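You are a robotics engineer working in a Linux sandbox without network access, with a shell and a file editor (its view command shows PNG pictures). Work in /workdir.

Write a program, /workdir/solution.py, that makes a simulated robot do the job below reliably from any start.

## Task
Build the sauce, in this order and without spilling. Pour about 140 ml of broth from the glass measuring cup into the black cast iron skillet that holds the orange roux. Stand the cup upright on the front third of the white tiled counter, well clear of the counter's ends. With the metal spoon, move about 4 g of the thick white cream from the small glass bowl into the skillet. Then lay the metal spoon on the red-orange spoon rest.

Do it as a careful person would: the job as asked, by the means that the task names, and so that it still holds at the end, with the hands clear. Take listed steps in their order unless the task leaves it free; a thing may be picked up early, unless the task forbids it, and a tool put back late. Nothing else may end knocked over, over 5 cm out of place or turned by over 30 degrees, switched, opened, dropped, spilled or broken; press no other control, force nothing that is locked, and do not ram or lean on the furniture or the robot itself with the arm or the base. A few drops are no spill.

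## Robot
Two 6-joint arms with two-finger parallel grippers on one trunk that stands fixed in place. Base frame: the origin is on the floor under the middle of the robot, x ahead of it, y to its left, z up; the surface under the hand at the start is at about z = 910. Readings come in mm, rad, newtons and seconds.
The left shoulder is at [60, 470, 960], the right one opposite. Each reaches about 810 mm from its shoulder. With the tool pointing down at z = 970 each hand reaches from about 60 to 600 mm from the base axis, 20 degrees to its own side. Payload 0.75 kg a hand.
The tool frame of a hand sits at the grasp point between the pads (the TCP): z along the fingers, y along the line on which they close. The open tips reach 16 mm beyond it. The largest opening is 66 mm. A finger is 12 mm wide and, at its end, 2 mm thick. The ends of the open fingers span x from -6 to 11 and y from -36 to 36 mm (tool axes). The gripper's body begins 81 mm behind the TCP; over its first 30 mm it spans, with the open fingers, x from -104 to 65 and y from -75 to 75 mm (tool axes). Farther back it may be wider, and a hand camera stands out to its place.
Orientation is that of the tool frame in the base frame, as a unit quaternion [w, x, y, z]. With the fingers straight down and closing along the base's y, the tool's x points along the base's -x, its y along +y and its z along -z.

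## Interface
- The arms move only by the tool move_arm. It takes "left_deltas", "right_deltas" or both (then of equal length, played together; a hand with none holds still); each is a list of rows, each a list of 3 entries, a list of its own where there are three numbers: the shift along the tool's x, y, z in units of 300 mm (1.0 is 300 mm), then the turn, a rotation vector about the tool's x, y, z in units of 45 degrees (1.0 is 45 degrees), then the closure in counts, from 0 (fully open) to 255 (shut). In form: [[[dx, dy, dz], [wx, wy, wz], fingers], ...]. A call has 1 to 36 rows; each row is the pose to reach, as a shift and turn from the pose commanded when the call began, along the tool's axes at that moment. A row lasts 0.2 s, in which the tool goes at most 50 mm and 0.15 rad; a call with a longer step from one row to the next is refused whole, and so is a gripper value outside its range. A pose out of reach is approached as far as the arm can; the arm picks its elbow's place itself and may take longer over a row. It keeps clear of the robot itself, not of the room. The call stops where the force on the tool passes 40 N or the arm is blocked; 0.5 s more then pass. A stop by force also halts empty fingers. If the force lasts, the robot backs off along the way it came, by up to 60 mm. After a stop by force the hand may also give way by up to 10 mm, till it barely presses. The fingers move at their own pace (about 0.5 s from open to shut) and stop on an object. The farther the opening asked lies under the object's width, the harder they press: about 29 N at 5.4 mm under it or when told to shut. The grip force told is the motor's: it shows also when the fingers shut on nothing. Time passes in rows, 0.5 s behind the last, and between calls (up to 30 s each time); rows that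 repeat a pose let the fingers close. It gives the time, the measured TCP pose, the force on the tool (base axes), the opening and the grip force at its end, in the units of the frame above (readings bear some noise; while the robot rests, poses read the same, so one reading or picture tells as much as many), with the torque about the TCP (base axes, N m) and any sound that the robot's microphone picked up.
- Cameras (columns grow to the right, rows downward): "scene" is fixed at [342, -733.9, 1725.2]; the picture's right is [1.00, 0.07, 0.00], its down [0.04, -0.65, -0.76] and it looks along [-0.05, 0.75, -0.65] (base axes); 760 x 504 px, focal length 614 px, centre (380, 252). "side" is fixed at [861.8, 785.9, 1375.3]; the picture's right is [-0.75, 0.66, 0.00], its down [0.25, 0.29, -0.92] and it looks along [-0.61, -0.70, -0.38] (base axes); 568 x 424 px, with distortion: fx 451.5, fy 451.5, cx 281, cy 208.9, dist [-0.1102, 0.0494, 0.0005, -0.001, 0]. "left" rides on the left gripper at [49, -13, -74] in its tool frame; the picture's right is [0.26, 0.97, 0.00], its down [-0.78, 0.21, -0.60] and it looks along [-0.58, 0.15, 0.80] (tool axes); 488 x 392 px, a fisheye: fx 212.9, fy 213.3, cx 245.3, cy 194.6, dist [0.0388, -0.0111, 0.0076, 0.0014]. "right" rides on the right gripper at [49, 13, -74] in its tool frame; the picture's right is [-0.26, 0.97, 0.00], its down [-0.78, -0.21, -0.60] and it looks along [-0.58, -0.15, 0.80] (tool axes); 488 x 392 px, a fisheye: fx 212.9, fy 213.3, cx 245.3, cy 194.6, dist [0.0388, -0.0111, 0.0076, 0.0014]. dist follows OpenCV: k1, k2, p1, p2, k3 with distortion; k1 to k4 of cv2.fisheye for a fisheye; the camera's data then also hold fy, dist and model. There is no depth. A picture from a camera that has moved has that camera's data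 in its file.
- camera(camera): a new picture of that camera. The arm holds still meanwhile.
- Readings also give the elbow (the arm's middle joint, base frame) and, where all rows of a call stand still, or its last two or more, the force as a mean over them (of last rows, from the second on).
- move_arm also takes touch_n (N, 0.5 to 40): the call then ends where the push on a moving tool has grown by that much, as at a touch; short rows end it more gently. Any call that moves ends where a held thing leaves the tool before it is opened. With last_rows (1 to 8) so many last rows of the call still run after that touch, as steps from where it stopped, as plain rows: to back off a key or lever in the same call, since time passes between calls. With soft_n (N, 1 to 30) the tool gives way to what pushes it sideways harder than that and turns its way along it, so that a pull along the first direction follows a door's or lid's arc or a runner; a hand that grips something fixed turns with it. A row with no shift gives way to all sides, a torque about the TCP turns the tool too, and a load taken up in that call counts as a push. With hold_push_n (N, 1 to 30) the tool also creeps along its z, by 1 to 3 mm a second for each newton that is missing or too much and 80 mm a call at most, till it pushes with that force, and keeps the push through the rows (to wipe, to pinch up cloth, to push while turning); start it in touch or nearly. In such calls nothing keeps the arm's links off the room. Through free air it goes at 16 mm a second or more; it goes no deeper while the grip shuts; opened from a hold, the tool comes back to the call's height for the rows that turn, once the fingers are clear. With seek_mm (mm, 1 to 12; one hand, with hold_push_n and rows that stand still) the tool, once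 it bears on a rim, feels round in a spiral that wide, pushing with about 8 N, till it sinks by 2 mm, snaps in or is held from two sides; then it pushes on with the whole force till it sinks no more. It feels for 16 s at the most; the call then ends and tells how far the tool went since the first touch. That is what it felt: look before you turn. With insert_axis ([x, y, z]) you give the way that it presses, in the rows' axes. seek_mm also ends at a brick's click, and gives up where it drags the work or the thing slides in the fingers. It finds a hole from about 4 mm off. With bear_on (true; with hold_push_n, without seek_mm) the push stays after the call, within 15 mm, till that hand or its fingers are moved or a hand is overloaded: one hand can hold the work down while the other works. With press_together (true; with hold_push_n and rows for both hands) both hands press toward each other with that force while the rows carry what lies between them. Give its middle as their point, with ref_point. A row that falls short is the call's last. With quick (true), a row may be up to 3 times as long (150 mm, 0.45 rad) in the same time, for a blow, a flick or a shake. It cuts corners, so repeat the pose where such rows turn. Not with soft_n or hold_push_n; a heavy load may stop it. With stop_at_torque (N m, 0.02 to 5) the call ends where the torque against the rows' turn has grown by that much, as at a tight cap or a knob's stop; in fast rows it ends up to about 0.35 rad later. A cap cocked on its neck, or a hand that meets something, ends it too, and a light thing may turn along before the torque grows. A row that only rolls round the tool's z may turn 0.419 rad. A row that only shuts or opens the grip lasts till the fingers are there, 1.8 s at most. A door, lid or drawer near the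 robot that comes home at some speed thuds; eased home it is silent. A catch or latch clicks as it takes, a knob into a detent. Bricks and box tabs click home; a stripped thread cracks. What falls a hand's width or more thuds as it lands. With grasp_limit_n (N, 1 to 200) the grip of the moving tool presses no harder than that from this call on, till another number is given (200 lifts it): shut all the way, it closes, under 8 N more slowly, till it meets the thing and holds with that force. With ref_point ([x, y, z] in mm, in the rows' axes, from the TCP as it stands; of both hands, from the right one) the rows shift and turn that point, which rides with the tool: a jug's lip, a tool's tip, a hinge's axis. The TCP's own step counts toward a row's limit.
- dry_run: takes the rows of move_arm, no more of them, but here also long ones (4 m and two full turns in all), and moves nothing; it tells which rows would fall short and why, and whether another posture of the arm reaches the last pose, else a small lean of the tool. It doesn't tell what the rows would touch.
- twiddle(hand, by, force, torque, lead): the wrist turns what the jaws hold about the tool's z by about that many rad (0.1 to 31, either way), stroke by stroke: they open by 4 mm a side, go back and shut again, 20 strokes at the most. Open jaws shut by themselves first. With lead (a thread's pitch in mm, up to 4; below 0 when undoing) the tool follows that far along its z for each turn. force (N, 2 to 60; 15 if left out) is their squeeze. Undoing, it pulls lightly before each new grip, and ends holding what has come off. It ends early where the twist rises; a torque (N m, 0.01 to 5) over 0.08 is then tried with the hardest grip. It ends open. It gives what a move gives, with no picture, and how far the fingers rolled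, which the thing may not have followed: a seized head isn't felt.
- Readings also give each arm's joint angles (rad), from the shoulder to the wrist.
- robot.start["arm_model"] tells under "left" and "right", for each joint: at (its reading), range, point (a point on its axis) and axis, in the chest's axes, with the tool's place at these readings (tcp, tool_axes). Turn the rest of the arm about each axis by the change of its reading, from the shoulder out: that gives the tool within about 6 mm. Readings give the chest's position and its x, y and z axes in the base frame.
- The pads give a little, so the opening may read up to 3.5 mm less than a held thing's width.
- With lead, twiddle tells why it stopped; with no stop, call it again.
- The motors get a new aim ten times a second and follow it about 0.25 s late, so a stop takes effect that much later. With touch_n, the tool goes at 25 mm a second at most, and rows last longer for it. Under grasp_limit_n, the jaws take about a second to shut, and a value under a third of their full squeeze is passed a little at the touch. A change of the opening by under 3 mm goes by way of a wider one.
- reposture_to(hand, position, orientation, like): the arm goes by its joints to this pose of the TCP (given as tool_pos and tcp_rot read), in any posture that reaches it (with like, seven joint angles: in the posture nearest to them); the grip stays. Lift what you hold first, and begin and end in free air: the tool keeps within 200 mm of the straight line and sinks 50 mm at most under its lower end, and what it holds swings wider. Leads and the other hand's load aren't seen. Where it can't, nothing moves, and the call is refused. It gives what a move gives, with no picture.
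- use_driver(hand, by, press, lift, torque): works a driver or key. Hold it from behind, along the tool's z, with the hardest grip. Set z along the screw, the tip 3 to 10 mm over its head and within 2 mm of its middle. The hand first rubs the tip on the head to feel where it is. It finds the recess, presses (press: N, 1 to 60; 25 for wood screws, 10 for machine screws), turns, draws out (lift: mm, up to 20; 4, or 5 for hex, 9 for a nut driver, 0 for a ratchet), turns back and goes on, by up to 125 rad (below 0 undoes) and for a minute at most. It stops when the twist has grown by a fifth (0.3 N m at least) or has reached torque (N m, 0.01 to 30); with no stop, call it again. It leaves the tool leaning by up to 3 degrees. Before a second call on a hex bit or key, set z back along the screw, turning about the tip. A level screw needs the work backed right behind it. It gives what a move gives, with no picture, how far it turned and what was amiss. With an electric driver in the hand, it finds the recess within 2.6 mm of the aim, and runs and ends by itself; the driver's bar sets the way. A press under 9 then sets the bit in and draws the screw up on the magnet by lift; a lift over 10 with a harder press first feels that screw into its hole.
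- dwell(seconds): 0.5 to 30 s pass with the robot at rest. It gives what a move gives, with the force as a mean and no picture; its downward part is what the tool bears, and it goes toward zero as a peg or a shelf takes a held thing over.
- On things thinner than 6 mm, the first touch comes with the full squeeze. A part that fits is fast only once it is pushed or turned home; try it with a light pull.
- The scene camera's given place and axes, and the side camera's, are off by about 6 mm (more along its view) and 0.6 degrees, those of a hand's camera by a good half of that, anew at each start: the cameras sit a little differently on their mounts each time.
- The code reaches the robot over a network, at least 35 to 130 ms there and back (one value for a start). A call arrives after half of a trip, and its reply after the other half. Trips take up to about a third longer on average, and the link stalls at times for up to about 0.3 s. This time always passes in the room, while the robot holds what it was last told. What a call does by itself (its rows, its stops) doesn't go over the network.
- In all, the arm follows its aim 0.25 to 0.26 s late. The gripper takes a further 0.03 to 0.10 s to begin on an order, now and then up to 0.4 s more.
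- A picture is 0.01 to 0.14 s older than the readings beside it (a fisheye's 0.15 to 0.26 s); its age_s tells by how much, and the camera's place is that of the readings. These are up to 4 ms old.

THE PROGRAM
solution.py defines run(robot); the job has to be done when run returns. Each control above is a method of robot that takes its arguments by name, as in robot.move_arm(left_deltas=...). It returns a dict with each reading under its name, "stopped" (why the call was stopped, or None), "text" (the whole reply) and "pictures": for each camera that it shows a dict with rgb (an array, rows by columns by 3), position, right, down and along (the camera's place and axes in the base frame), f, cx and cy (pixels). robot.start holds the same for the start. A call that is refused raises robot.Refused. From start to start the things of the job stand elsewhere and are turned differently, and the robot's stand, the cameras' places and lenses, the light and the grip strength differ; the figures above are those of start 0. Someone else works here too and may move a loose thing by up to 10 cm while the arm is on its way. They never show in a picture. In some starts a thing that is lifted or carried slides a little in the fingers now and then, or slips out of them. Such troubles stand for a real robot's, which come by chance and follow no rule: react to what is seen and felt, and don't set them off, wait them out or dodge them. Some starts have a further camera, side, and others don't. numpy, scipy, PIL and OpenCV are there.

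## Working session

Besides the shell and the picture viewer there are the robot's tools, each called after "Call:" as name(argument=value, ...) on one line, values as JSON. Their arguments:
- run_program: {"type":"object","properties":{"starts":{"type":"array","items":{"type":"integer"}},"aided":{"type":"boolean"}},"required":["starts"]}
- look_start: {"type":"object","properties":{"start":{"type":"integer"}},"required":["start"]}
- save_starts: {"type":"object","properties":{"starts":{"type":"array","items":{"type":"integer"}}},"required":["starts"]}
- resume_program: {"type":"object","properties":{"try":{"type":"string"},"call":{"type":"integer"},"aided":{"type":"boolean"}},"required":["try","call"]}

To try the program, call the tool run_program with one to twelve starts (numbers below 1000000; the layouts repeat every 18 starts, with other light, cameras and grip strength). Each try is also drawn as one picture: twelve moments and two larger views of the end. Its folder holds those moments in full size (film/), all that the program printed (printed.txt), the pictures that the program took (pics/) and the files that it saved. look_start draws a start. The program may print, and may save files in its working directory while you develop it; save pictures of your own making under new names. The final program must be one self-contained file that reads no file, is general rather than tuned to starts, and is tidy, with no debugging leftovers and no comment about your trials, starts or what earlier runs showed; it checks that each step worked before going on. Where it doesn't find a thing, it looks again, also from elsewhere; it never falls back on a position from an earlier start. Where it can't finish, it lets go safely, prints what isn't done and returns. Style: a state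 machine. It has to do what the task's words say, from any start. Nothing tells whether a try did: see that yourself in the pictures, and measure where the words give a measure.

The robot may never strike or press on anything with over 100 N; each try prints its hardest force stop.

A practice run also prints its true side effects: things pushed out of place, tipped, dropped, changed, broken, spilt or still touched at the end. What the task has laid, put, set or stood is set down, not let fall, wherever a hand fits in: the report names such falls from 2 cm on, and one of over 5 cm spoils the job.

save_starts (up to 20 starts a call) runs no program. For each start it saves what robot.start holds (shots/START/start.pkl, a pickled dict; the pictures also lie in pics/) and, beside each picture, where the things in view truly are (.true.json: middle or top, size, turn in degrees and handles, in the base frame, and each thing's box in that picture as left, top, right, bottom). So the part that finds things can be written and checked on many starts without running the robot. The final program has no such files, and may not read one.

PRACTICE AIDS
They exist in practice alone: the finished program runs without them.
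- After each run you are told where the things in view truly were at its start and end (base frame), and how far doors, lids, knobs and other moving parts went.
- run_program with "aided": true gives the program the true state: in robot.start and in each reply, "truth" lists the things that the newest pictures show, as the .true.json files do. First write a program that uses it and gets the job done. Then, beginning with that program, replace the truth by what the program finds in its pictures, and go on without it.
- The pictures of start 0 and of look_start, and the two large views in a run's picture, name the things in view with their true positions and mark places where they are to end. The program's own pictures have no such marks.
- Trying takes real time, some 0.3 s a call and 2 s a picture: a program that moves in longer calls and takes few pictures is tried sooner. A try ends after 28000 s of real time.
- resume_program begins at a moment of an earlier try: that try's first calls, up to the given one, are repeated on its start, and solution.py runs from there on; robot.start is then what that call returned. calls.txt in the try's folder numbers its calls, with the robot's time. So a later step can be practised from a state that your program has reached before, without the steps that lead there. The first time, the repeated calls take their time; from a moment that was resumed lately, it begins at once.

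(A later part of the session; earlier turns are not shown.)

```bash
cd /workdir; cat src/d_cup.py src/f_spoon.py
```

```text
# ---------------------------------------------------------------- the skillet, the cup and its broth
# The cup's frame stands on the middle of its foot, with x toward the spout. The fingers pinch the
# handle's bar, and the cup's wall leans on their tips.

PAN = Shape("skillet", [Outline(circle(105.5, 16), glow, -1, 0.08), Outline(circle(127, 51), brightness, 1, 0.08)])
PAN_RIM = Shape("skillet", PAN.outlines[1:])

CUP_RIM = (47.8, 96.8)
CUP_BEAD = (46.5, 92.5, 2.3)
CUP_LIP = np.array([56.0, 0.0, 96.0])
CUP_BAR = np.array([-66.0, 0.0, 59.0])
CUP_TAPER = 0.108
CUP_BODY = np.vstack([circle(52, 97, 24), circle(40, 0, 24), CUP_LIP])
CUP_SPOUT = [(41.4, 23.9, 96.8), (46.5, 17, 96.8), (53, 9.3, 96.5), (57, 4, 96), (58, 0, 96)]
CUP_HANDLE = [(-52, 6, 82), (-69, 6, 76), (-72, 3, 72), (-72, 0, 72)]
CUP_GRASP = Pose.placing(FINGERTIP, [-45.8, 0, 34], tool_axes(0, 51, 180))
CUP_FROM_ABOVE = Shape("measuring cup", [
    Outline(circle(*CUP_RIM, 60, (30, 330)), brightness, 1, 0.08),
    Outline(mirrored(CUP_SPOUT, 3), brightness, 1, 0.08),
    Outline(mirrored(CUP_HANDLE, 3)[::-1], brightness, 1, 0.05)], turns=True)


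def cup_radius(level):
    return 33.5 + CUP_TAPER * level


def cup_volume(level):
    return np.pi * (cup_radius(level) ** 3 - cup_radius(8) ** 3) / (3000 * CUP_TAPER)


def cup_level(volume):
    return ((volume * 3000 * CUP_TAPER / np.pi + cup_radius(8) ** 3) ** (1 / 3) - cup_radius(0)) / CUP_TAPER


def held_volume(tilt):
    """What the cup can hold when it is tipped toward its spout."""
    slope = np.tan(np.radians(tilt))
    swell = (1 - (CUP_TAPER * slope) ** 2) ** -0.5
    level = CUP_LIP[2] - CUP_LIP[0] * slope
    return cup_volume(level + cup_radius(level) * (swell - 1) / CUP_TAPER)


def tilt_holding(volume):
    tilts = np.linspace(65, 0, 131)
    return float(np.interp(volume, held_volume(tilts), tilts))


def cup_shape(level):
    return Shape("measuring cup", [Outline(circle(cup_radius(level), level), yellowness, -1, 0.15),
                                   Outline(circle(*CUP_RIM), brightness, 1, 0.08)])


def broth_edge(view, state):
    """The edge of the broth, as far as it is seen through the cup's mouth.

    state(values) gives the cup's pose, the level, and the two slopes of the sloshing surface.
    """
    def ring(values):
        cup, level, slosh = state(values)
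        spokes, up = circle(1, 0, 90), np.r_[slosh, 1] @ cup.rot
        drop = spokes @ up / up[2]
        radius = cup_radius(level) / (1 + CUP_TAPER * drop)
        return cup(spokes * radius[:, None] + np.outer(level - radius * drop, UP))

    def shown(values):
        back = state(values)[0].inverse()
        points, eye = back(ring(values)), back(view.pose.pos)
        mouth = points + (eye - points) * ((CUP_RIM[1] - points[:, 2]) / (eye[2] - points[:, 2]))[:, None]
        return np.linalg.norm(mouth[:, :2], axis=1) < 43

    return Edge(view, warmth(view), ring, -1, 0.1, shown)


def bead_edge(view, state):
    """The inner outline of the rim's near side, which is dark against the broth."""
    middle = circle(*CUP_BEAD[:2], 50, (115, 245))
    along = np.cross(UP, middle)

    def outline(values):
        cup = state(values)[0]
        return cup(middle + CUP_BEAD[2] * unit(np.cross(cup.inverse()(view.pose.pos) - middle, along)))

    return Edge(view, brightness(view), outline, -1, 0.1)


def measure_standing_cup(view, guess, level):
    """The cup's pose and the broth's level, from a view straight above it."""
    def state(values):
        return guess.shifted(values[:3]), values[3], [0, 0]

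    rim = Edge(view, brightness(view), lambda values: state(values)[0](circle(*CUP_RIM)), 1, 0.08)
    fit = Fit([rim, broth_edge(view, state)], [0, 0, 0, level], [3, 3, 2, 8])
    if min(fit.support) < SURE or min(fit.seen) < 0.6:
        raise Trouble("the cup does not stand under the camera")
    middle = state(fit.values)[0].pos
    sighting = CUP_FROM_ABOVE.fit(view, CUP_FROM_ABOVE.match(view, middle, 0, range(0, 360, 3)))
    if sighting.sureness < 0.3:
        raise Trouble("the cup's spout and handle are not seen")
    return Pose(middle, sighting.pose.rot), float(fit.values[3])


def measure_held_cup(view, hold, level, level_spread, spread):
    """The cup's pose in the hand and the broth's level, and how well the view bears them out."""
    def held(values):
        return hold @ Pose.about(CUP_BAR, attitude(*values[3:6]), values[:3])

    def state(values):
        return view.tool @ held(values), values[6], values[7:]

    fit = Fit([broth_edge(view, state), bead_edge(view, state)], [0, 0, 0, 0, 0, 0, level, 0, 0],
              [*spread, level_spread, 0.02, 0.02])
    return held(fit.values), float(fit.values[6]), float(np.sqrt(np.prod(fit.support)))


# ---------------------------------------------------------------- the spoon, its rest and the cream
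# The spoon's frame lies on the counter under its middle, with x toward the tip; the rest's x points to its head.

SPOON_HANDLE = [(30, 2.9, 16), (16, 2.6, 17.5), (0, 2.8, 15.5), (-40, 4.4, 10), (-70, 5.3, 5.5), (-88, 5.2, 3),
                (-93, 4, 2), (-94.5, 0, 2)]
SPOON_HEAD = [(x, half, 14.5) for x, half in [
    (33.5, 0), (35.4, 6.9), (40.2, 12.9), (46, 16.4), (53, 18.9), (60, 19.8), (68, 19.2), (76, 17.1), (84, 13.5),
    (90, 9.3), (93.5, 4.7), (94.5, 0)]]
REST_RIM = [(x, half, 12) for x, half in [
    (-115, 0), (-113, 9), (-107, 17), (-98, 21.5), (-90, 22), (-40, 23), (-15, 24), (0, 27), (15, 33), (30, 40.5),
    (45, 46), (65, 49), (82, 46.5), (97, 38), (108, 25), (114, 10), (115, 0)]]
SPOON_TIP = np.array([94.5, 0.0, 14.5])
SPOON_DISH = np.array([62.0, 0.0, 4.0])
SPOON_PINCH = np.array([6.0, 0.0, 16.0])
SPOON_GRASP = Pose.placing(FINGERTIP, [6, 0, 7.5], tool_axes(180, 115))
CREAM_Z = 29.7

SPOON = Shape("spoon", [Outline(mirrored(SPOON_HANDLE, 5), brightness, 0, 0.06),
                        Outline(mirrored(SPOON_HEAD, 3), brightness, 0, 0.06)], turns=True)
REST = Shape("spoon rest", [Outline(mirrored(REST_RIM, 6), redness, -1, 0.15)], turns=True)
BOWL = Shape("bowl of cream", [Outline(circle(46.8, CREAM_Z), brightness, -1, 0.02),
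                               Outline(circle(56.8, 43.2), brightness, 1, 0.03)])


def measure_held_spoon(view, hold, spread):
    """The spoon's pose in the hand, and how well the view bears it out."""
    def held(values):
        return hold @ Pose.about(SPOON_PINCH, attitude(*values[3:]), values[:3])

    curves = [mirrored(SPOON_HEAD, 2), polyline(SPOON_HANDLE[:2], 2), polyline(SPOON_HANDLE[:2], 2) * [1, -1, 1]]
    edges = [Edge(view, brightness(view), lambda values, curve=curve: (view.tool @ held(values))(curve), 0, 0.05)
             for curve in curves]
    fit = Fit(edges, np.zeros(6), spread)
    return held(fit.values), fit.support[0] * min(1, fit.seen[0] / 0.5)


def cream_on_spoon(view, hold):
    """The mass of the drop of cream in the spoon's head, from the size of its outline."""
    spoon = view.tool @ hold

    def outline(values):
        x, y, width, stretch = values
        return spoon(circle(width, 0, 48) * [stretch, 1, 1] + [x, y, 11])

    edge = Edge(view, brightness(view), outline, -1, 0.06)
    fits = [Fit([edge], [66, 0, width, 1.15], [4, 1.5, 1.5, 0.12], tries=2) for width in (7, 9.5, 12, 14.5)]
    fit = max(fits, key=lambda each: each.support[0])
    if fit.support[0] < 0.6:
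        return 0.0
    return 3.0 * (fit.values[2] / 11.0) ** 4.5
```

```bash
cd /workdir; cat src/g_job.py
```

```text
# ---------------------------------------------------------------- the job

SURVEY = [((370, 420, 1150), -10, 86, 0), ((350, 260, 1150), 20, 45, 50), ((350, 140, 1150), -30, 84, -20),
          ((350, 130, 1150), -100, 48, -120), ((400, 290, 1150), -30, 42, -160), ((360, 330, 1150), -20, 90, -100)]
SURVEY_SHIFTS = [(0, 0, 0), (-40, 70, 10), (10, -25, -20)]
CUP_SLIDE = ([0.6, 0.3, 0.6, 1.5, 1.5, 0.3], [3, 1, 8, 4, 6, 1])
SPOON_SLIDE = ([1.2, 0.5, 0.8, 0.7, 1.5, 2], [5, 1, 2, 1.5, 8, 4])
TRIES = 4


class Job:
    """The state machine: each state does one step, checks it, and returns the next state."""

    def __init__(self, robot):
        self.robot = robot
        self.right, self.left = Arm(robot, "right"), Arm(robot, "left")
        self.surveys = {"right": 0, "left": 0}
        self.cup = self.pan = self.spoon = self.bowl = self.rest = self.cup_place = None
        self.cup_hold = self.spoon_hold = None
        self.level, self.first_level, self.lip_error = 70.0, None, 0.0
        self.dip_depth, self.load, self.cream = 12.0, 0.0, 0.0
        self.undone = ["the broth is not poured", "the cup is not stood at the front of the counter",
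                       "the cream is not in the skillet", "the spoon is not on its rest"]

    def run(self):
        state, failures = self.find_cup, Counter()
        while state is not None:
            try:
                state = state()
            except (Trouble, self.robot.Refused) as trouble:
                print(f"{state.__name__}: {trouble}")
                failures[state.__name__] += 1
                resume = self.let_go()
                state = resume if failures[state.__name__] < TRIES else None
        print("Not done: " + "; ".join(self.undone) + "." if self.undone else "The sauce is built.")

    def let_go(self):
        """Puts down what a hand holds, clears the hand, and tells from which state the job can go on."""
        with_cup = len(self.undone) > 2
        arm = self.right if with_cup else self.left
        for step in (self.put_cup_down if with_cup else self.put_spoon_back, lambda: self.rise(arm)):
            try:
                step()
            except (Trouble, self.robot.Refused) as trouble:
                print(f"while letting go: {trouble}")
        return self.find_cup if with_cup else self.find_spoon

    # ------------------------------------------------------------ looking and moving

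    def park(self, arm):
        arm.swing(Pose([280, arm.chain.shoulder[1], 1160], tool_axes(0, 90)))

    def rise(self, arm):
        arm.go(arm.goal() @ Pose([0, 0, -60]))
        arm.grip = OPEN
        arm.go(arm.goal().shifted(max(0, 1130 - arm.goal().pos[2]) * UP))

    def survey(self, arm):
        """Views of the counter on the arm's side, from other places each time; the first ones calibrate it."""
        side = np.sign(arm.chain.shoulder[1])
        shift = SURVEY_SHIFTS[self.surveys[arm.side] % len(SURVEY_SHIFTS)]
        self.surveys[arm.side] += 1
        self.park(self.left if arm is self.right else self.right)
        views = []
        for place, yaw, pitch, roll in SURVEY:
            arm.swing(Pose(np.add(place, shift) * [1, side, 1], tool_axes(side * yaw, pitch, side * roll)))
            views.append(arm.look())
        if not arm.calibrated:
            arm.calibrate(views)
        return views

    @staticmethod
    def find(shape, views, guess=None, enough=0.6):
        best = max((shape.sight(view, guess, enough) for view in views), key=lambda sighting: sighting.sureness)
        if best.sureness < SURE:
            raise Trouble(f"the {shape.name} is not seen")
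        return best.pose

    @staticmethod
    def within_wrist_range(arm, poses_at):
        """The least turn away from the ideal heading at which the wrist reaches all of some poses on one side."""
        for swerve in sorted(range(-16, 17), key=abs):
            solutions = [arm.solve(pose, 0.07) for pose in poses_at(swerve)]
            if all(angles is not None for angles in solutions) and np.ptp([q[5] for q in solutions]) < 2:
                return swerve
        raise Trouble(f"it is out of the {arm.side} arm's reach")

    # ------------------------------------------------------------ the broth

    def poured(self):
        return cup_volume(self.first_level) - cup_volume(self.level)

    def broth_missing(self):
        return self.poured() < BROTH_ML - 10

    def find_cup(self):
        views = self.survey(self.right)
        self.pan = self.find(PAN, views)
        self.cup = self.find(cup_shape(self.level), views)
        if self.cup_place is None:
            self.cup_place = place_for_cup(views, self.cup, self.pan)
        return self.check_cup

    def check_cup(self):
        """Looks straight down on the standing cup, to see what is left to do with it."""
        arm = self.right
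        for _ in range(3):
            side = 1 if arm.aim[5] > 0 else -1
            yaw = bearing(self.cup.pos - arm.chain.shoulder) + 20 * side
            arm.swing(Pose.placing(arm.mount.pos, self.cup.pos + 255 * UP, tool_axes(yaw, 72, 180)), 0.7)
            view = arm.look()
            self.cup = self.find(cup_shape(self.level), [view], self.cup)
            if apart(self.cup.pos, view.pose.pos) < 25:
                break
        self.cup, self.level = measure_standing_cup(view, self.cup, self.level)
        self.first_level = self.first_level or self.level
        if self.poured() < BROTH_ML - 18 or apart(self.cup.pos, self.cup_place) > 50:
            return self.take_cup
        print(f"{self.poured():.0f} ml of broth are poured, and the cup stands upright.")
        self.undone = self.undone[-2:]
        return self.find_spoon

    def take_cup(self):
        arm, shape = self.right, cup_shape(self.level)

        def grasp(swerve, back=0.0):
            return self.cup @ Pose.about(CUP_BAR, attitude(swerve)) @ CUP_GRASP @ Pose([0, 0, -back])

        swerve = self.within_wrist_range(arm, lambda turned: [grasp(turned), grasp(turned, 100)])
        if abs(arm.solve(grasp(swerve, 100))[5] - arm.aim[5]) > 1:
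            arm.swing(grasp(swerve, 100).shifted(100 * UP))
        for back, grip in ((100, OPEN), (50, 110)):
            arm.grip = grip
            arm.go(grasp(swerve, back))
            arm.settle(3)
            seen = shape.sight(arm.look(), self.cup, 0.4)
            if seen.sureness < 0.35:
                raise Trouble("the cup is not seen in front of the hand")
            moved, self.cup = apart(seen.pose.pos, self.cup.pos), Pose(seen.pose.pos, self.cup.rot)
            if moved > 10:
                self.rise(arm)
                return self.check_cup
        arm.go(grasp(swerve).shifted(3 * heading(self.cup.yaw)), step=12, learn=False)
        arm.set_grip(SHUT, 5)
        hold = Pose.about(CUP_BAR, attitude(swerve)) @ CUP_GRASP
        hold, _, support = measure_held_cup(arm.look(), hold.inverse(), self.level, 0.2, [2, 1, 2, 3, 0.4, 0.3])
        if not 2.5 < arm.width() < 6.5 or support < 0.4:
            arm.set_grip(110)
            raise Trouble("the cup's handle is not properly in the fingers")
        self.cup_hold, self.cup = hold, arm.pose() @ hold
        self.carry_cup(self.cup.pos + 25 * UP, self.cup.yaw, step=10)
        self.watch_cup()
        self.carry_cup(self.cup.pos + 80 * UP, self.cup.yaw, step=20)
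        return self.pour if self.broth_missing() else self.stand_cup

    def carry_cup(self, place, yaw, **options):
        self.right.go(Pose(place, attitude(yaw)) @ self.cup_hold.inverse(), **options)

    def watch_cup(self, level_spread=0.3):
        """Looks at the held cup, and takes note of how far it has slid and of the broth's level."""
        view = self.right.look()
        for spread in CUP_SLIDE:
            hold, level, support = measure_held_cup(view, self.cup_hold, self.level, level_spread, spread)
            if support > 0.55:
                break
        if self.right.width() < 1.5:
            self.cup_hold = None
            self.right.set_grip(110)
            raise Trouble("the cup has slipped out of the fingers")
        if support < 0.3:
            raise Trouble("the cup is not seen in the hand")
        self.cup_hold = hold
        return view, level

    def cup_heading(self, place):
        return bearing(place - self.right.chain.shoulder) + np.copysign(15, self.right.aim[5])

    def pouring(self, tilt):
        """The tool's pose with the cup's lip over the skillet and its foot clear of the rim."""
        yaw, angle = self.cup_heading(self.pan.pos), np.radians(tilt)
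        lip = self.pan.pos - 58 * heading(yaw) + (70 + 96 * np.cos(angle) - 19 * np.sin(angle)) * UP
        return Pose.placing(CUP_LIP, lip, attitude(yaw, tilt)) @ self.cup_hold.inverse()

    def tip_cup(self, tilt, rate, hold=1):
        """Tips the cup to a tilt, at about so many degrees a second."""
        start = (self.right.goal() @ self.cup_hold).pitch
        rows = int(abs(tilt - start) / rate * 5) + 2
        self.right.trace([self.pouring(start + (tilt - start) * t) for t in ease(rows)], hold=hold)

    def pour(self):
        arm = self.right
        arm.go(self.pouring(0), step=25)
        view, _ = self.watch_cup()
        seen = PAN_RIM.fit(view.without((view.tool @ self.cup_hold)(CUP_BODY)), self.pan, 0.1)
        dbg('pan', seen.sureness, seen.pose.pos - self.pan.pos)
        for short in (25, 0, 0):
            left = cup_volume(self.first_level) - BROTH_ML + short
            self.tip_cup(tilt_holding(cup_volume(self.level)) + self.lip_error - 4, 12)
            self.watch_cup()
            self.tip_cup(tilt_holding(left) + self.lip_error, 5, hold=8)
            reached = (arm.pose() @ self.cup_hold).pitch
            self.level = cup_level(held_volume(reached - self.lip_error))
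            _, level = self.watch_cup(4)
            dbg('tilted', reached, (arm.pose() @ self.cup_hold).pitch, self.level, level)
            self.tip_cup(0, 14, hold=6)
            _, self.level = self.watch_cup(5)
            self.lip_error = float(np.clip(reached - tilt_holding(cup_volume(self.level)), -6, 6))
            dbg('upright', self.level, self.poured(), self.lip_error)
            if not self.broth_missing():
                return self.stand_cup
        raise Trouble("too little broth comes out of the cup")

    def stand_cup(self):
        self.cup = standing(self.cup_place)
        self.put_cup_down()
        return self.check_cup

    def put_cup_down(self):
        """Sets the held cup upright at the place of self.cup, and takes the hand off it."""
        arm = self.right
        if self.cup_hold is None:
            return
        if (arm.goal() @ self.cup_hold).pitch > 12:
            self.tip_cup(0, 14)
        place, yaw = self.cup.pos, self.cup_heading(self.cup.pos)
        self.carry_cup(place + 80 * UP, yaw, step=25)
        self.carry_cup(place + 30 * UP, yaw, step=20)
        with suppress(Trouble):
            self.watch_cup()
        if self.cup_hold is not None:
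            self.carry_cup(place + 12 * UP, yaw, step=12)
            with suppress(Trouble):
                self.carry_cup(place - 5 * UP, yaw, step=6, learn=False)
            self.cup, self.cup_hold = standing(place, yaw), None
        arm.set_grip(110)
        arm.go(arm.goal() @ Pose([0, 0, -100]), step=25)
        arm.grip = OPEN
        arm.go(arm.goal().shifted(50 * UP))

    # ------------------------------------------------------------ the cream

    def cream_missing(self):
        return self.cream < 0.7 * CREAM_G

    def find_spoon(self):
        views = self.survey(self.left)
        self.spoon, self.rest = self.find(SPOON, views), self.find(REST, views)
        if self.cream_missing():
            self.bowl = self.find(BOWL, views)
        return self.take_spoon

    def at_spoon(self, spoon, height, grasp=SPOON_GRASP):
        """The tool's pose for a spoon that lies so, or above it, turned as little as the wrist needs."""
        def poses_at(swerve):
            tool = spoon @ Pose.about(SPOON_PINCH, attitude(swerve)) @ grasp
            return [tool, tool.shifted(130 * UP)]

        return poses_at(self.within_wrist_range(self.left, poses_at))[0].shifted(height * UP)

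    def move_left(self, goal, **options):
        """Goes straight where the wrist's range allows it, and else round by the joints, high up."""
        arm = self.left
        end = arm.solve(goal)
        if end is None or abs(end[5] - arm.aim[5]) > 0.8 or arm.goal().angle_to(goal) > 0.8:
            top = COUNTER_Z + 160
            arm.go(arm.goal().shifted(max(0, top - arm.goal().pos[2]) * UP))
            arm.swing(goal.shifted(max(0, top - goal.pos[2]) * UP), 0.7)
        arm.go(goal, **options)

    def take_spoon(self):
        arm, heights = self.left, [130, 45, 16]
        for _ in range(10):
            arm.grip = OPEN if len(heights) == 3 else 130
            self.move_left(self.at_spoon(self.spoon, heights[0]))
            arm.settle(4 if len(heights) > 1 else 1.5)
            before, self.spoon = self.spoon, self.find(SPOON, [arm.look()], self.spoon)
            if apart(before.pos, self.spoon.pos) > 20 or before.angle_to(self.spoon) > 0.2:
                arm.go(arm.goal().shifted((130 - heights[0]) * UP))
                heights = [130, 45, 16]
            elif len(heights) > 1:
                heights.pop(0)
            else:
                break
        else:
            raise Trouble("the spoon does not stay where it was seen")
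        arm.go(self.at_spoon(self.spoon, 0), step=8)
        arm.settle(1.2)
        arm.set_grip(SHUT, 4)
        self.spoon_hold = SPOON_GRASP.inverse()
        away = np.zeros(3)
        if self.bowl is not None and apart(self.spoon(SPOON_DISH), self.bowl.pos) < 100:
            away = 25 * unit((self.spoon(SPOON_DISH) - self.bowl.pos) * [1, 1, 0])
        arm.go(arm.goal().shifted(18 * UP + away), step=12)
        self.watch_spoon()
        arm.go(arm.goal().shifted(100 * UP))
        return self.scoop if self.cream_missing() else self.lay_spoon

    def watch_spoon(self):
        """Looks at the held spoon and notes how far it has slid; gives the view, and the view without the spoon."""
        view = self.left.look()
        if self.left.width() < 0.8:
            self.spoon_hold = None
            raise Trouble("the spoon is not in the fingers")
        for spread in SPOON_SLIDE:
            hold, support = measure_held_spoon(view, self.spoon_hold, spread)
            if support > 0.65:
                break
        dbg('spoon', support, self.left.width(), (SPOON_GRASP @ hold)(SPOON_TIP), (SPOON_GRASP @ hold).pitch)
        if support < 0.4 or self.left.width() < 2.5:
            raise Trouble("the spoon has turned in the fingers")
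        self.spoon_hold = hold
        return view, view.without(*[(view.tool @ hold)(outline.points) for outline in SPOON.outlines])

    def spooning(self, point, place, yaw, tilt, roll=0.0):
        """The tool's pose with a point of the spoon at a place."""
        return Pose.placing(point, place, attitude(yaw, tilt, roll)) @ self.spoon_hold.inverse()

    def spoon_heading(self, place):
        return bearing(place - self.left.chain.shoulder) + 22

    def in_bowl(self, ahead, height, tilt):
        """The tool's pose with the spoon's tip so far beyond the bowl's middle and so high over the cream."""
        yaw = self.spoon_heading(self.bowl.pos)
        return self.spooning(SPOON_TIP, self.bowl.pos + ahead * heading(yaw) + (CREAM_Z + height) * UP, yaw, tilt)

    def dip(self, depth):
        """Dips the spoon and brings it out briskly, as the cream slides off a slow one."""
        arm = self.left
        arm.go(self.in_bowl(17, 16, 30), about=self.spoon_hold(SPOON_TIP))
        _, around = self.watch_spoon()
        seen = BOWL.fit(around, self.bowl, 0.25)
        dbg('bowl', seen.sureness, seen.pose.pos - self.bowl.pos)
        if seen.sureness < 0.35:
            arm.go(self.in_bowl(17, 110, 0), about=self.spoon_hold(SPOON_TIP))
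            return
        self.bowl = seen.pose
        arm.go(self.in_bowl(17, 16, 30))
        arm.settle(1.0)
        arm.trace([self.in_bowl(17 + 3 * t, 16 - (16 + depth) * t, 30) for t in np.linspace(0, 1, 7)[1:]],
                  hold=2, learn=False)
        dbg('dip', depth, (arm.pose() @ self.spoon_hold)(SPOON_TIP)[2] - self.bowl.pos[2] - CREAM_Z)
        arm.trace([self.in_bowl(26, 27 - depth, 14)] + [self.in_bowl(28, height, -5) for height in (40, 62, 84, 104)],
                  hold=0, learn=False, quick=True)
        arm.go(self.in_bowl(28, 114, -14), about=self.spoon_hold(SPOON_TIP), hold=5)

    def scoop(self):
        wanted = CREAM_G - self.cream
        self.move_left(self.in_bowl(28, 114, -14))
        for attempt in range(4):
            view, around = self.watch_spoon()
            before, self.bowl = self.bowl, self.find(BOWL, [around], self.bowl, 0.4)
            self.load = cream_on_spoon(view, self.spoon_hold)
            dbg('load', self.load)
            if attempt == 3 or attempt and abs(self.load - wanted) < 0.9:
                return self.drop_cream
            if attempt:
                self.dip_depth += float(np.clip(0.6 * (wanted - self.load), -2, 2))
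            if apart(before.pos, self.bowl.pos) > 20:
                self.left.go(self.in_bowl(28, 114, -14))
            self.dip(self.dip_depth)
        raise Trouble("the spoon does not take up the right amount of cream")

    def over_pan(self, tilt, roll):
        place = self.pan.pos - 42 * unit((self.pan.pos - self.left.chain.shoulder) * [1, 1, 0]) + 115 * UP
        return self.spooning(SPOON_DISH, place, self.spoon_heading(place) - 0.4 * roll, tilt, roll)

    def drop_cream(self):
        arm = self.left
        arm.go(self.over_pan(-8, 0), about=self.spoon_hold(SPOON_DISH))
        view, around = self.watch_spoon()
        self.pan = self.find(PAN, [around], self.pan, 0.3)
        self.load = cream_on_spoon(view, self.spoon_hold)
        dbg('load', self.load)
        for _ in range(3):
            arm.go(self.over_pan(0, 90), about=self.spoon_hold(SPOON_DISH), swivel=0.13, hold=16)
            arm.go(self.over_pan(-5, 0), about=self.spoon_hold(SPOON_DISH), swivel=0.13)
            view, _ = self.watch_spoon()
            if cream_on_spoon(view, self.spoon_hold) < 0.5:
                break
        else:
            raise Trouble("the cream does not leave the spoon")
        self.cream += max(self.load, 3)
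        if self.cream_missing():
            return self.scoop
        print(f"{self.cream:.1f} g of cream are in the skillet.")
        self.undone = self.undone[-1:]
        return self.lay_spoon

    def lay_spoon(self):
        arm, heights = self.left, [130, 45]
        for _ in range(8):
            self.move_left(self.at_spoon(self.rest, heights[0], self.spoon_hold.inverse()))
            _, around = self.watch_spoon()
            before, self.rest = self.rest, self.find(REST, [around], self.rest, 0.3)
            if apart(before.pos, self.rest.pos) > 25 or before.angle_to(self.rest) > 0.2:
                arm.go(arm.goal().shifted((130 - heights[0]) * UP))
                heights = [130, 45]
            elif len(heights) > 1:
                heights.pop(0)
            else:
                break
        else:
            raise Trouble("the spoon rest does not stay where it was seen")
        self.spoon = self.rest.shifted(4 * UP)
        self.put_spoon_back()
        return self.check_spoon

    def put_spoon_back(self):
        """Lays the held spoon at the pose of self.spoon, and takes the hand off it."""
        arm = self.left
        if self.spoon_hold is None:
            return
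        grasp = self.spoon_hold.inverse()
        if apart(arm.goal().pos, self.spoon.pos) > 50:
            self.move_left(self.at_spoon(self.spoon, 130, grasp))
        arm.go(self.at_spoon(self.spoon, 15, grasp), step=25)
        with suppress(Trouble):
            arm.go(self.at_spoon(self.spoon, 1, grasp), step=8, learn=False)
        self.spoon_hold = None
        arm.set_grip(185)
        arm.go(arm.goal().shifted(30 * UP), step=15)
        arm.grip = OPEN
        arm.go(arm.goal().shifted(120 * UP))

    def check_spoon(self):
        view = self.left.look()
        self.rest, self.spoon = self.find(REST, [view], self.rest), self.find(SPOON, [view], self.spoon)
        lying = self.rest.inverse() @ self.spoon
        if np.hypot(*lying.pos[:2]) > 25 or abs(lying.yaw) > 15:
            raise Trouble("the spoon does not lie on its rest")
        self.undone = []
        with suppress(Trouble):
            self.park(self.left)


def run(robot):
    Job(robot).run()
```

```bash
cd /workdir; cat src/z_rec.py src/x2.py; cat dev/v.py; cat dev/t23.py dev/t21.py dev/fake2.py; ls runs | tail -30
```

```text
# ================================================================ development wrapper
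import pickle as _pickle, time as _time, traceback as _tb, inspect as _inspect
np.set_printoptions(suppress=True, linewidth=220, precision=2)
LOG = []
JOBS = []
_NAMES = ('measuring cup', 'spoon', 'prep bowl', 'spoon rest', 'cast iron skillet', 'front counter')
TRUTH = {}
_OUT = []
_print = print
def dbg(*a):
    if not _OUT: _OUT.append(open('debug.txt', 'w'))
    _print(*[round(float(x), 2) if isinstance(x, (float, np.floating)) else x for x in a], file=_OUT[0], flush=True)
def print(*a):
    _print(*a); dbg('>>>', *a)
def _tag():
    f = _inspect.currentframe(); out = []
    while f:
        if isinstance(f.f_locals.get('self'), Job) and f.f_code.co_name not in ('run', '<lambda>'): out.append(f.f_code.co_name)
        f = f.f_back
    return '.'.join(out[::-1])
def _state():
    j = JOBS[0]; o = {}
    for k, v in j.__dict__.items():
        if isinstance(v, Pose): o[k] = (v.pos.copy(), v.rot.copy())
        elif isinstance(v, (float, np.floating, np.ndarray)): o[k] = v
    return o


class Recorder:
    def __init__(s, robot):
        s._r = robot; s.start = robot.start; s.Refused = robot.Refused; s.n = 0; s.note(robot.start)

    def note(s, r):
        for t in r.get('truth') or []:
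            if t['name'] in _NAMES: TRUTH[t['name']] = t

    def __getattr__(s, name):
        def call(**kw):
            t = _time.time(); r = getattr(s._r, name)(**kw); s.n += 1; s.note(r)
            LOG.append(dict(kind=name, n=s.n, kw=kw, wall=_time.time() - t, tag=_tag(), r=dict(r)))
            if name != 'camera':
                extra = [l for l in r['text'].split('\n') if not l.startswith(('time', 'left_', 'right_', 'chest', 'left joints', 'right joints'))]
                if extra: dbg('   #', s.n, extra)
            return r
        return call


_look, _follow, _grip, _init = Arm.look, Arm.follow, Arm.set_grip, Job.__init__
def _short(n):
    t = TRUTH.get(n)
    return t and (t['centre'], t['yaw'], t['tilt'], t['foot_top_z'][0])
def look(s, *a, **k):
    v = _look(s, *a, **k)
    LOG[-1].update(side=s.side, pos=v.pose.pos, rot=v.pose.rot, reading=s.reading(), offsets=s.offsets.copy(), mount=(s.mount.pos.copy(), s.mount.rot.copy()), truth=dict(TRUTH), width=s.width(), job=_state())
    dbg(f"   [pic {sum(e['kind']=='camera' for e in LOG)-1} call {LOG[-1]['n']} {s.side} {LOG[-1]['tag']}]", _short('spoon' if s.side == 'left' else 'measuring cup'))
    return v
def show(s):
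    p, g = s.pose(), s.goal(); r = s.reply; e = LOG[-1]
    e.update(side=s.side, pos=p.pos, rot=p.rot, truth=dict(TRUTH))
    dbg(f"   #{e['n']} t={r['time']} w{e['wall']:.0f} {s.side[0]} {e['tag']} aim {np.round(g.pos,1)} err {np.round(p.pos-g.pos,1)} rot {np.round(np.degrees(turn_vector(p.rot@g.rot.T)),1)} F {r[s.side+'_force']} w {s.width()} q {np.round(s.aim,2)}", _short('spoon' if s.side == 'left' else 'measuring cup'))
def follow(s, *a, **k):
    _follow(s, *a, **k); show(s)
def set_grip(s, *a, **k):
    _grip(s, *a, **k); show(s)
def init(s, robot):
    _init(s, robot); JOBS[:] = [s]
Arm.look, Arm.follow, Arm.set_grip, Job.__init__ = look, follow, set_grip, init
_run = run
def run(robot):
    t = _time.time()
    try:
        _run(Recorder(robot))
    except Exception:
        print(_tb.format_exc()[-900:])
    finally:
        _pickle.dump(LOG, open('log.pkl', 'wb')); _pickle.dump(dict(robot.start), open('start.pkl', 'wb'))
        _pickle.dump({a.side: (a.offsets, a.mount.pos, a.mount.rot) for a in (JOBS[0].left, JOBS[0].right)}, open('cal.pkl', 'wb'))
        print('wall', round(_time.time() - t), 'began', _time.strftime('%H:%M:%S', _time.gmtime(t)))


VARIANTS = [(57, 34, 4), (51, 34, 4), (51, 26, 4), (51, 19, 4), (45, 22, 4), (57, 24, 4), (63, 34, 4), (51, 24, -5), (40, 28, 4), (57, 34, -4)]
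def experiment(self):
    arm = self.right
    self.find_cup()
    def true_cup():
        t = TRUTH['measuring cup']; y = t['yaw'] + 180
        return standing(np.array(t['centre'][:2]) + 8 * heading(y)[:2], y)
    yaw = bearing(self.cup.pos - arm.chain.shoulder) + 20
    arm.swing(Pose.placing(arm.mount.pos, self.cup.pos + 255 * UP, tool_axes(yaw, 72, 180)), 0.7)
    view = arm.look()
    seen = cup_shape(73).sight(view, self.cup)
    err = (seen.pose.pos - true_cup().pos) * [1, 1, 0]
    print('err', err)
    for pitch, z, push in VARIANTS:
        c = true_cup().shifted(err)
        G = Pose.placing(FINGERTIP, [-(37.5 + 0.108 * z + 5.3 * np.sin(np.radians(pitch))) + push, 0, z], tool_axes(0, pitch, 180))
        grasp = lambda s, back=0: c @ Pose.about(CUP_BAR, attitude(s)) @ G @ Pose([0, 0, -back])
        for s in range(0, 30):
            qs = [arm.solve(grasp(s, b), 0.06) for b in (0, 45)]
            if all(q is not None and q[5] > 0 for q in qs): break
        arm.grip = 140
        arm.go(grasp(s, 45)); arm.settle(2)
        arm.go(grasp(s), step=12, learn=False)
        arm.grip = SHUT; arm.send([arm.commanded] * 6, grasp_limit_n=200)
        arm.look()
        out = [f'p{pitch} z{z} push{push} s{s} tip {np.round(true_cup().shifted(err).inverse()(arm.pose()(FINGERTIP)), 1)} w{arm.width()} F{arm.reply["right_gripper_force"]}']
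        home = arm.goal()
        arm.go(home.shifted(26 * UP), step=10, learn=False)
        for limit in (200, 18, 13, 9, 6, 4):
            arm.send([arm.commanded] * 4, grasp_limit_n=limit)
            t = TRUTH['measuring cup']
            out.append(f"{limit}:{t['tilt']}/{arm.width()}")
            if t['tilt'] >= 9: break
        print(' '.join(out))
        arm.go(home, step=10, learn=False)
        arm.grip = 140; arm.send([arm.commanded] * 4, grasp_limit_n=200)
        arm.go(arm.goal() @ Pose([0, 0, -45]))
Job.run = experiment
import sys,glob,re,pickle,numpy as np,cv2,types
from PIL import Image
np.set_printoptions(suppress=True,linewidth=220,precision=2)
def core(parts='a_base c_fit e_find b_arm d_cup f_spoon g_job'):
    m=types.ModuleType('core'); exec(compile(''.join(open(f'/workdir/src/{p}.py').read() for p in parts.split()),'core','exec'),m.__dict__); return m
def runs(spec):
    out=[]
    for s in spec.split(','):
        n,_,st=s.partition(':'); out+=sorted(glob.glob(f'/workdir/runs/{int(n):03d}_start{st or "*"}'),key=lambda d:int(d.split('start')[-1]))
    return out
def load(d): return pickle.load(open(d+'/log.pkl','rb'))
def pics(d,rx='.'):
    P=[e for e in load(d) if e['kind']=='camera']
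    for i,e in enumerate(P): e['i']=i; e['pic']=e['r']['pictures'][e['kw']['camera']]; e['run']=d.split('/')[-1]
    return [e for e in P if re.search(rx,e['kw']['camera'][0]+':'+e['tag'])]
def label(im,t,c=(0,255,0)):
    im=np.ascontiguousarray(np.clip(im,0,255).astype(np.uint8))
    if im.ndim==2: im=np.dstack([im]*3)
    cv2.putText(im,t,(3,13),0,.45,c); return im
def tile(ims,cols,out='/workdir/dev/m1.png'):
    h=max(i.shape[0] for i in ims); w=max(i.shape[1] for i in ims)
    W=np.zeros((h*((len(ims)+cols-1)//cols),w*cols,3),np.uint8)
    for k,i in enumerate(ims): W[(k//cols)*h:(k//cols)*h+i.shape[0],(k%cols)*w:(k%cols)*w+i.shape[1]]=i
    Image.fromarray(W).save(out)
if __name__=='__main__':
    ims=[]; sc=float(sys.argv[4])
    for d in runs(sys.argv[1]):
        for e in pics(d,sys.argv[2]):
            im=e['pic']['rgb']
            if len(sys.argv)>5: x0,y0,x1,y1=map(int,sys.argv[5:9]); im=im[y0:y1,x0:x1]
            ims.append(label(cv2.resize(im,None,fx=sc,fy=sc,interpolation=cv2.INTER_CUBIC if sc>1 else cv2.INTER_AREA),f"{e['run'].split('start')[-1]}/{e['i']} {e['tag']}"))
    tile(ims,int(sys.argv[3]))
def draw(edges,values,scale=2,box=None,t=''):
    v=edges[0].view; im=cv2.resize(np.clip(v.rgb,0,255).astype(np.uint8),None,fx=scale,fy=scale,interpolation=cv2.INTER_CUBIC)
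    for e in edges:
        n,f,vis,w=e.search(values,2); p=e.pixels(values); near=np.abs(((p-f)*n).sum(1))<1.2
        for a,vi,ww,ne in zip(p,vis,w,near):
            if np.abs(a).max()<2000: cv2.circle(im,tuple(np.round(((a+.5)*scale-.5)*16).astype(int)),16,(0,200,0) if vi and ww>.5 and ne else (0,0,255) if vi else (255,0,255),-1,cv2.LINE_AA,4)
    if box is not None:
        x0,y0,x1,y1=[int(b*scale) for b in box]; im=im[max(y0,0):y1,max(x0,0):x1]
    return label(im,t,(0,160,0))
class _R: pass
def views(C,d,rx='.'):
    """calibrated views of a logged run"""
    import os
    L=load(d); P=pics(d); s=int(d.split('start')[-1])
    r=_R(); r.start=pickle.load(open(d+'/start.pkl','rb')) if os.path.exists(d+'/start.pkl') else pickle.load(open(f'/workdir/shots/{s}/start.pkl','rb'))
    arms={h:C.Arm(r,h) for h in('left','right')}; out=[]
    def mk(e):
        a=arms[e['side']]; a.reply={e['side']+'_width':e['width']}; v=C.View(e['pic'],e['reading']); a.place(v); v.e=e; v.name=f"{s}/{e['i']} {e['tag']}"; v.arm=a; v.truth=e['truth']; return v
    f=d+'/cal.pkl'
    if os.path.exists(f):
        for h,(o,p,R) in pickle.load(open(f,'rb')).items(): arms[h].offsets=o; arms[h].mount=C.Pose(p,R)
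    else:
        for h,a in arms.items():
            S=[mk(e) for e in P if e['side']==h and (e['tag'].lower()=='survey' or ('023_' in d and e['i'] in(10,11,18,19,23,26,28)))]
            if S:
                fm=C.fit_mount; C.fit_mount=lambda V,m:fm([v for v in V if v.e['tag'].lower()=='survey'],m); pl=a.place
                def place(v): a.reply={h+'_width':v.e['width']}; pl(v)
                a.place=place; a.calibrate(S); C.fit_mount=fm; a.place=pl
        pickle.dump({h:(a.offsets,a.mount.pos,a.mount.rot) for h,a in arms.items()},open(f,'wb'))
    return [mk(e) for e in P if re.search(rx,e['side'][0]+':'+e['tag'])]
from v import *
from t12 import rect
C=core()
ims=[]
for d in runs('24,25'):
    V=views(C,d,'r:(check_cup|experiment)$')
    if '025' in d: V=V[:1]
    for v in V[:3]:
        j=v.e['job']; t=v.truth['measuring cup']; y=t['yaw']+180
        g=C.cup_shape(j['level']).sight(v,C.Pose(*j['cup']))
        s=C.CUP_FROM_ABOVE; m=s.match(v,g.pose.pos,0,range(0,360,3))
        f=C.Fit(s.edges(v,lambda x:C.Pose(m.pos+x[:3],C.attitude(m.yaw+x[3]))),np.zeros(4),[2.5,2.5,2,1.5])
        print(v.name,round(g.sureness,2),round(C.wrap(m.yaw+f.values[3]-y),1),np.array(f.support))
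        ims.append(draw(f.edges,f.values,2,(190,20,380,220),v.name))
tile(ims,5)
from v import *
C=core()
class R: pass
r=R(); r.start=pickle.load(open('/workdir/shots/0/start.pkl','rb'))
arm=C.Arm(r,'right'); arm.chain.high[4]=3
print(arm.chain.points, arm.chain.tool.pos)
for pan in ((412,62),(362,62),(412,12),(362,12)):
  pan=np.r_[pan,910.]
  for gp in (57,60,63):
   hold=C.Pose.placing(C.FINGERTIP, [-45.5, 0, 34], C.tool_axes(0, gp, 180)).inverse()
   out=[]
   for short,h in ((60,64),(80,62),(95,62),(80,40),(95,35),(95,20)):
        rel=10
        yaw=C.bearing(pan-arm.chain.shoulder)+rel
        def P(tilt):
            a=np.radians(tilt); lip=pan-short*C.heading(yaw)+(h+96*np.cos(a)-19*np.sin(a))*C.UP
            return C.Pose.placing(C.CUP_LIP,lip,C.attitude(yaw,tilt))@hold.inverse()
        q=arm.solve(P(47.5)); out.append(f"{short}/{h}:"+('  --  ' if q is None else f"{q[2]:.2f},{q[4]:.2f},{q[5]:.2f}"))
   print(pan[:2],gp,' '.join(out))
import sys,os; sys.path.insert(0,'/workdir'); sys.path.insert(0,'/workdir/dev')
from fake import Fake,np
os.chdir('/tmp'); import solution as C
def go(n):
    R=Fake(n); T={t['name']:t for t in R.start['truth']}; R.r['text']='time'
    def tp(n):
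        t=T[n]; c=np.array(t['centre'][:2]); y=t['yaw']
        if n=='measuring cup': y+=180; c=c+8*C.heading(y)[:2]
        if n=='cast iron skillet': c=c-66*C.heading(y)[:2]
        if n=='spoon rest': y+=90
        return C.standing(c,y)
    N={'skillet':'cast iron skillet','bowl of cream':'prep bowl'}; W={k:tp(k) for k in('measuring cup','cast iron skillet','spoon','spoon rest','prep bowl')}; S={'level':73.2}
    def sight(s,v,g=None,e=0):
        k=N.get(s.name,s.name); j=C.JOBS[0]
        if k=='spoon' and len(j.undone)==1: return C.Sighting(1,j.spoon)
        if k=='measuring cup' and j.first_level and j.level<70: return C.Sighting(1,j.cup)
        return C.Sighting(1,W[k])
    C.Shape.sight=C.Shape.fit=sight; C.Arm.calibrate=lambda s,v:None
    C.place_for_cup=lambda v,c,p:c.pos-[20,0,0]; C.measure_standing_cup=lambda v,g,l:(g,73.2 if l==70 else l)
    C.measure_held_cup=lambda v,h,l,ls,sp:(h,l,1); C.measure_held_spoon=lambda v,h,sp:(h,1)
    C.cream_on_spoon=lambda v,h:4. if 'scoop' in C.LOG[-1]['tag'] else 0.
    C.Arm.width=lambda s:5.
    C.LOG.clear(); C._run(C.Recorder(R)); j=C.JOBS[0]
    Q={h:np.array([e['r'][h+'_joint angles'] for e in C.LOG if e['kind']=='move_arm']) for h in('left','right')}
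    print(n,'time',R.r['time'],'calls',len(C.LOG),'pics',sum(e['kind']=='camera' for e in C.LOG),'min q4',Q['left'][:,3].min().round(2),Q['right'][:,3].min().round(2),'max',Q['left'][:,3].max().round(2),Q['right'][:,3].max().round(2))
for n in (map(int,sys.argv[1:]) if sys.argv[1:] else range(18)): go(n)
007_start7
008_start7
009_start7
010_start7
011_start7
012_start7
013_start7
014_start7
015_start7
016_start7
017_start7
018_start7
019_start7
020_start7
021_start7
022_start7
023_start0
023_start16
023_start2
023_start8
024_start1
024_start12
024_start16
024_start4
024_start5
024_start9
025_start1
025_start12
025_start16
025_start4
```

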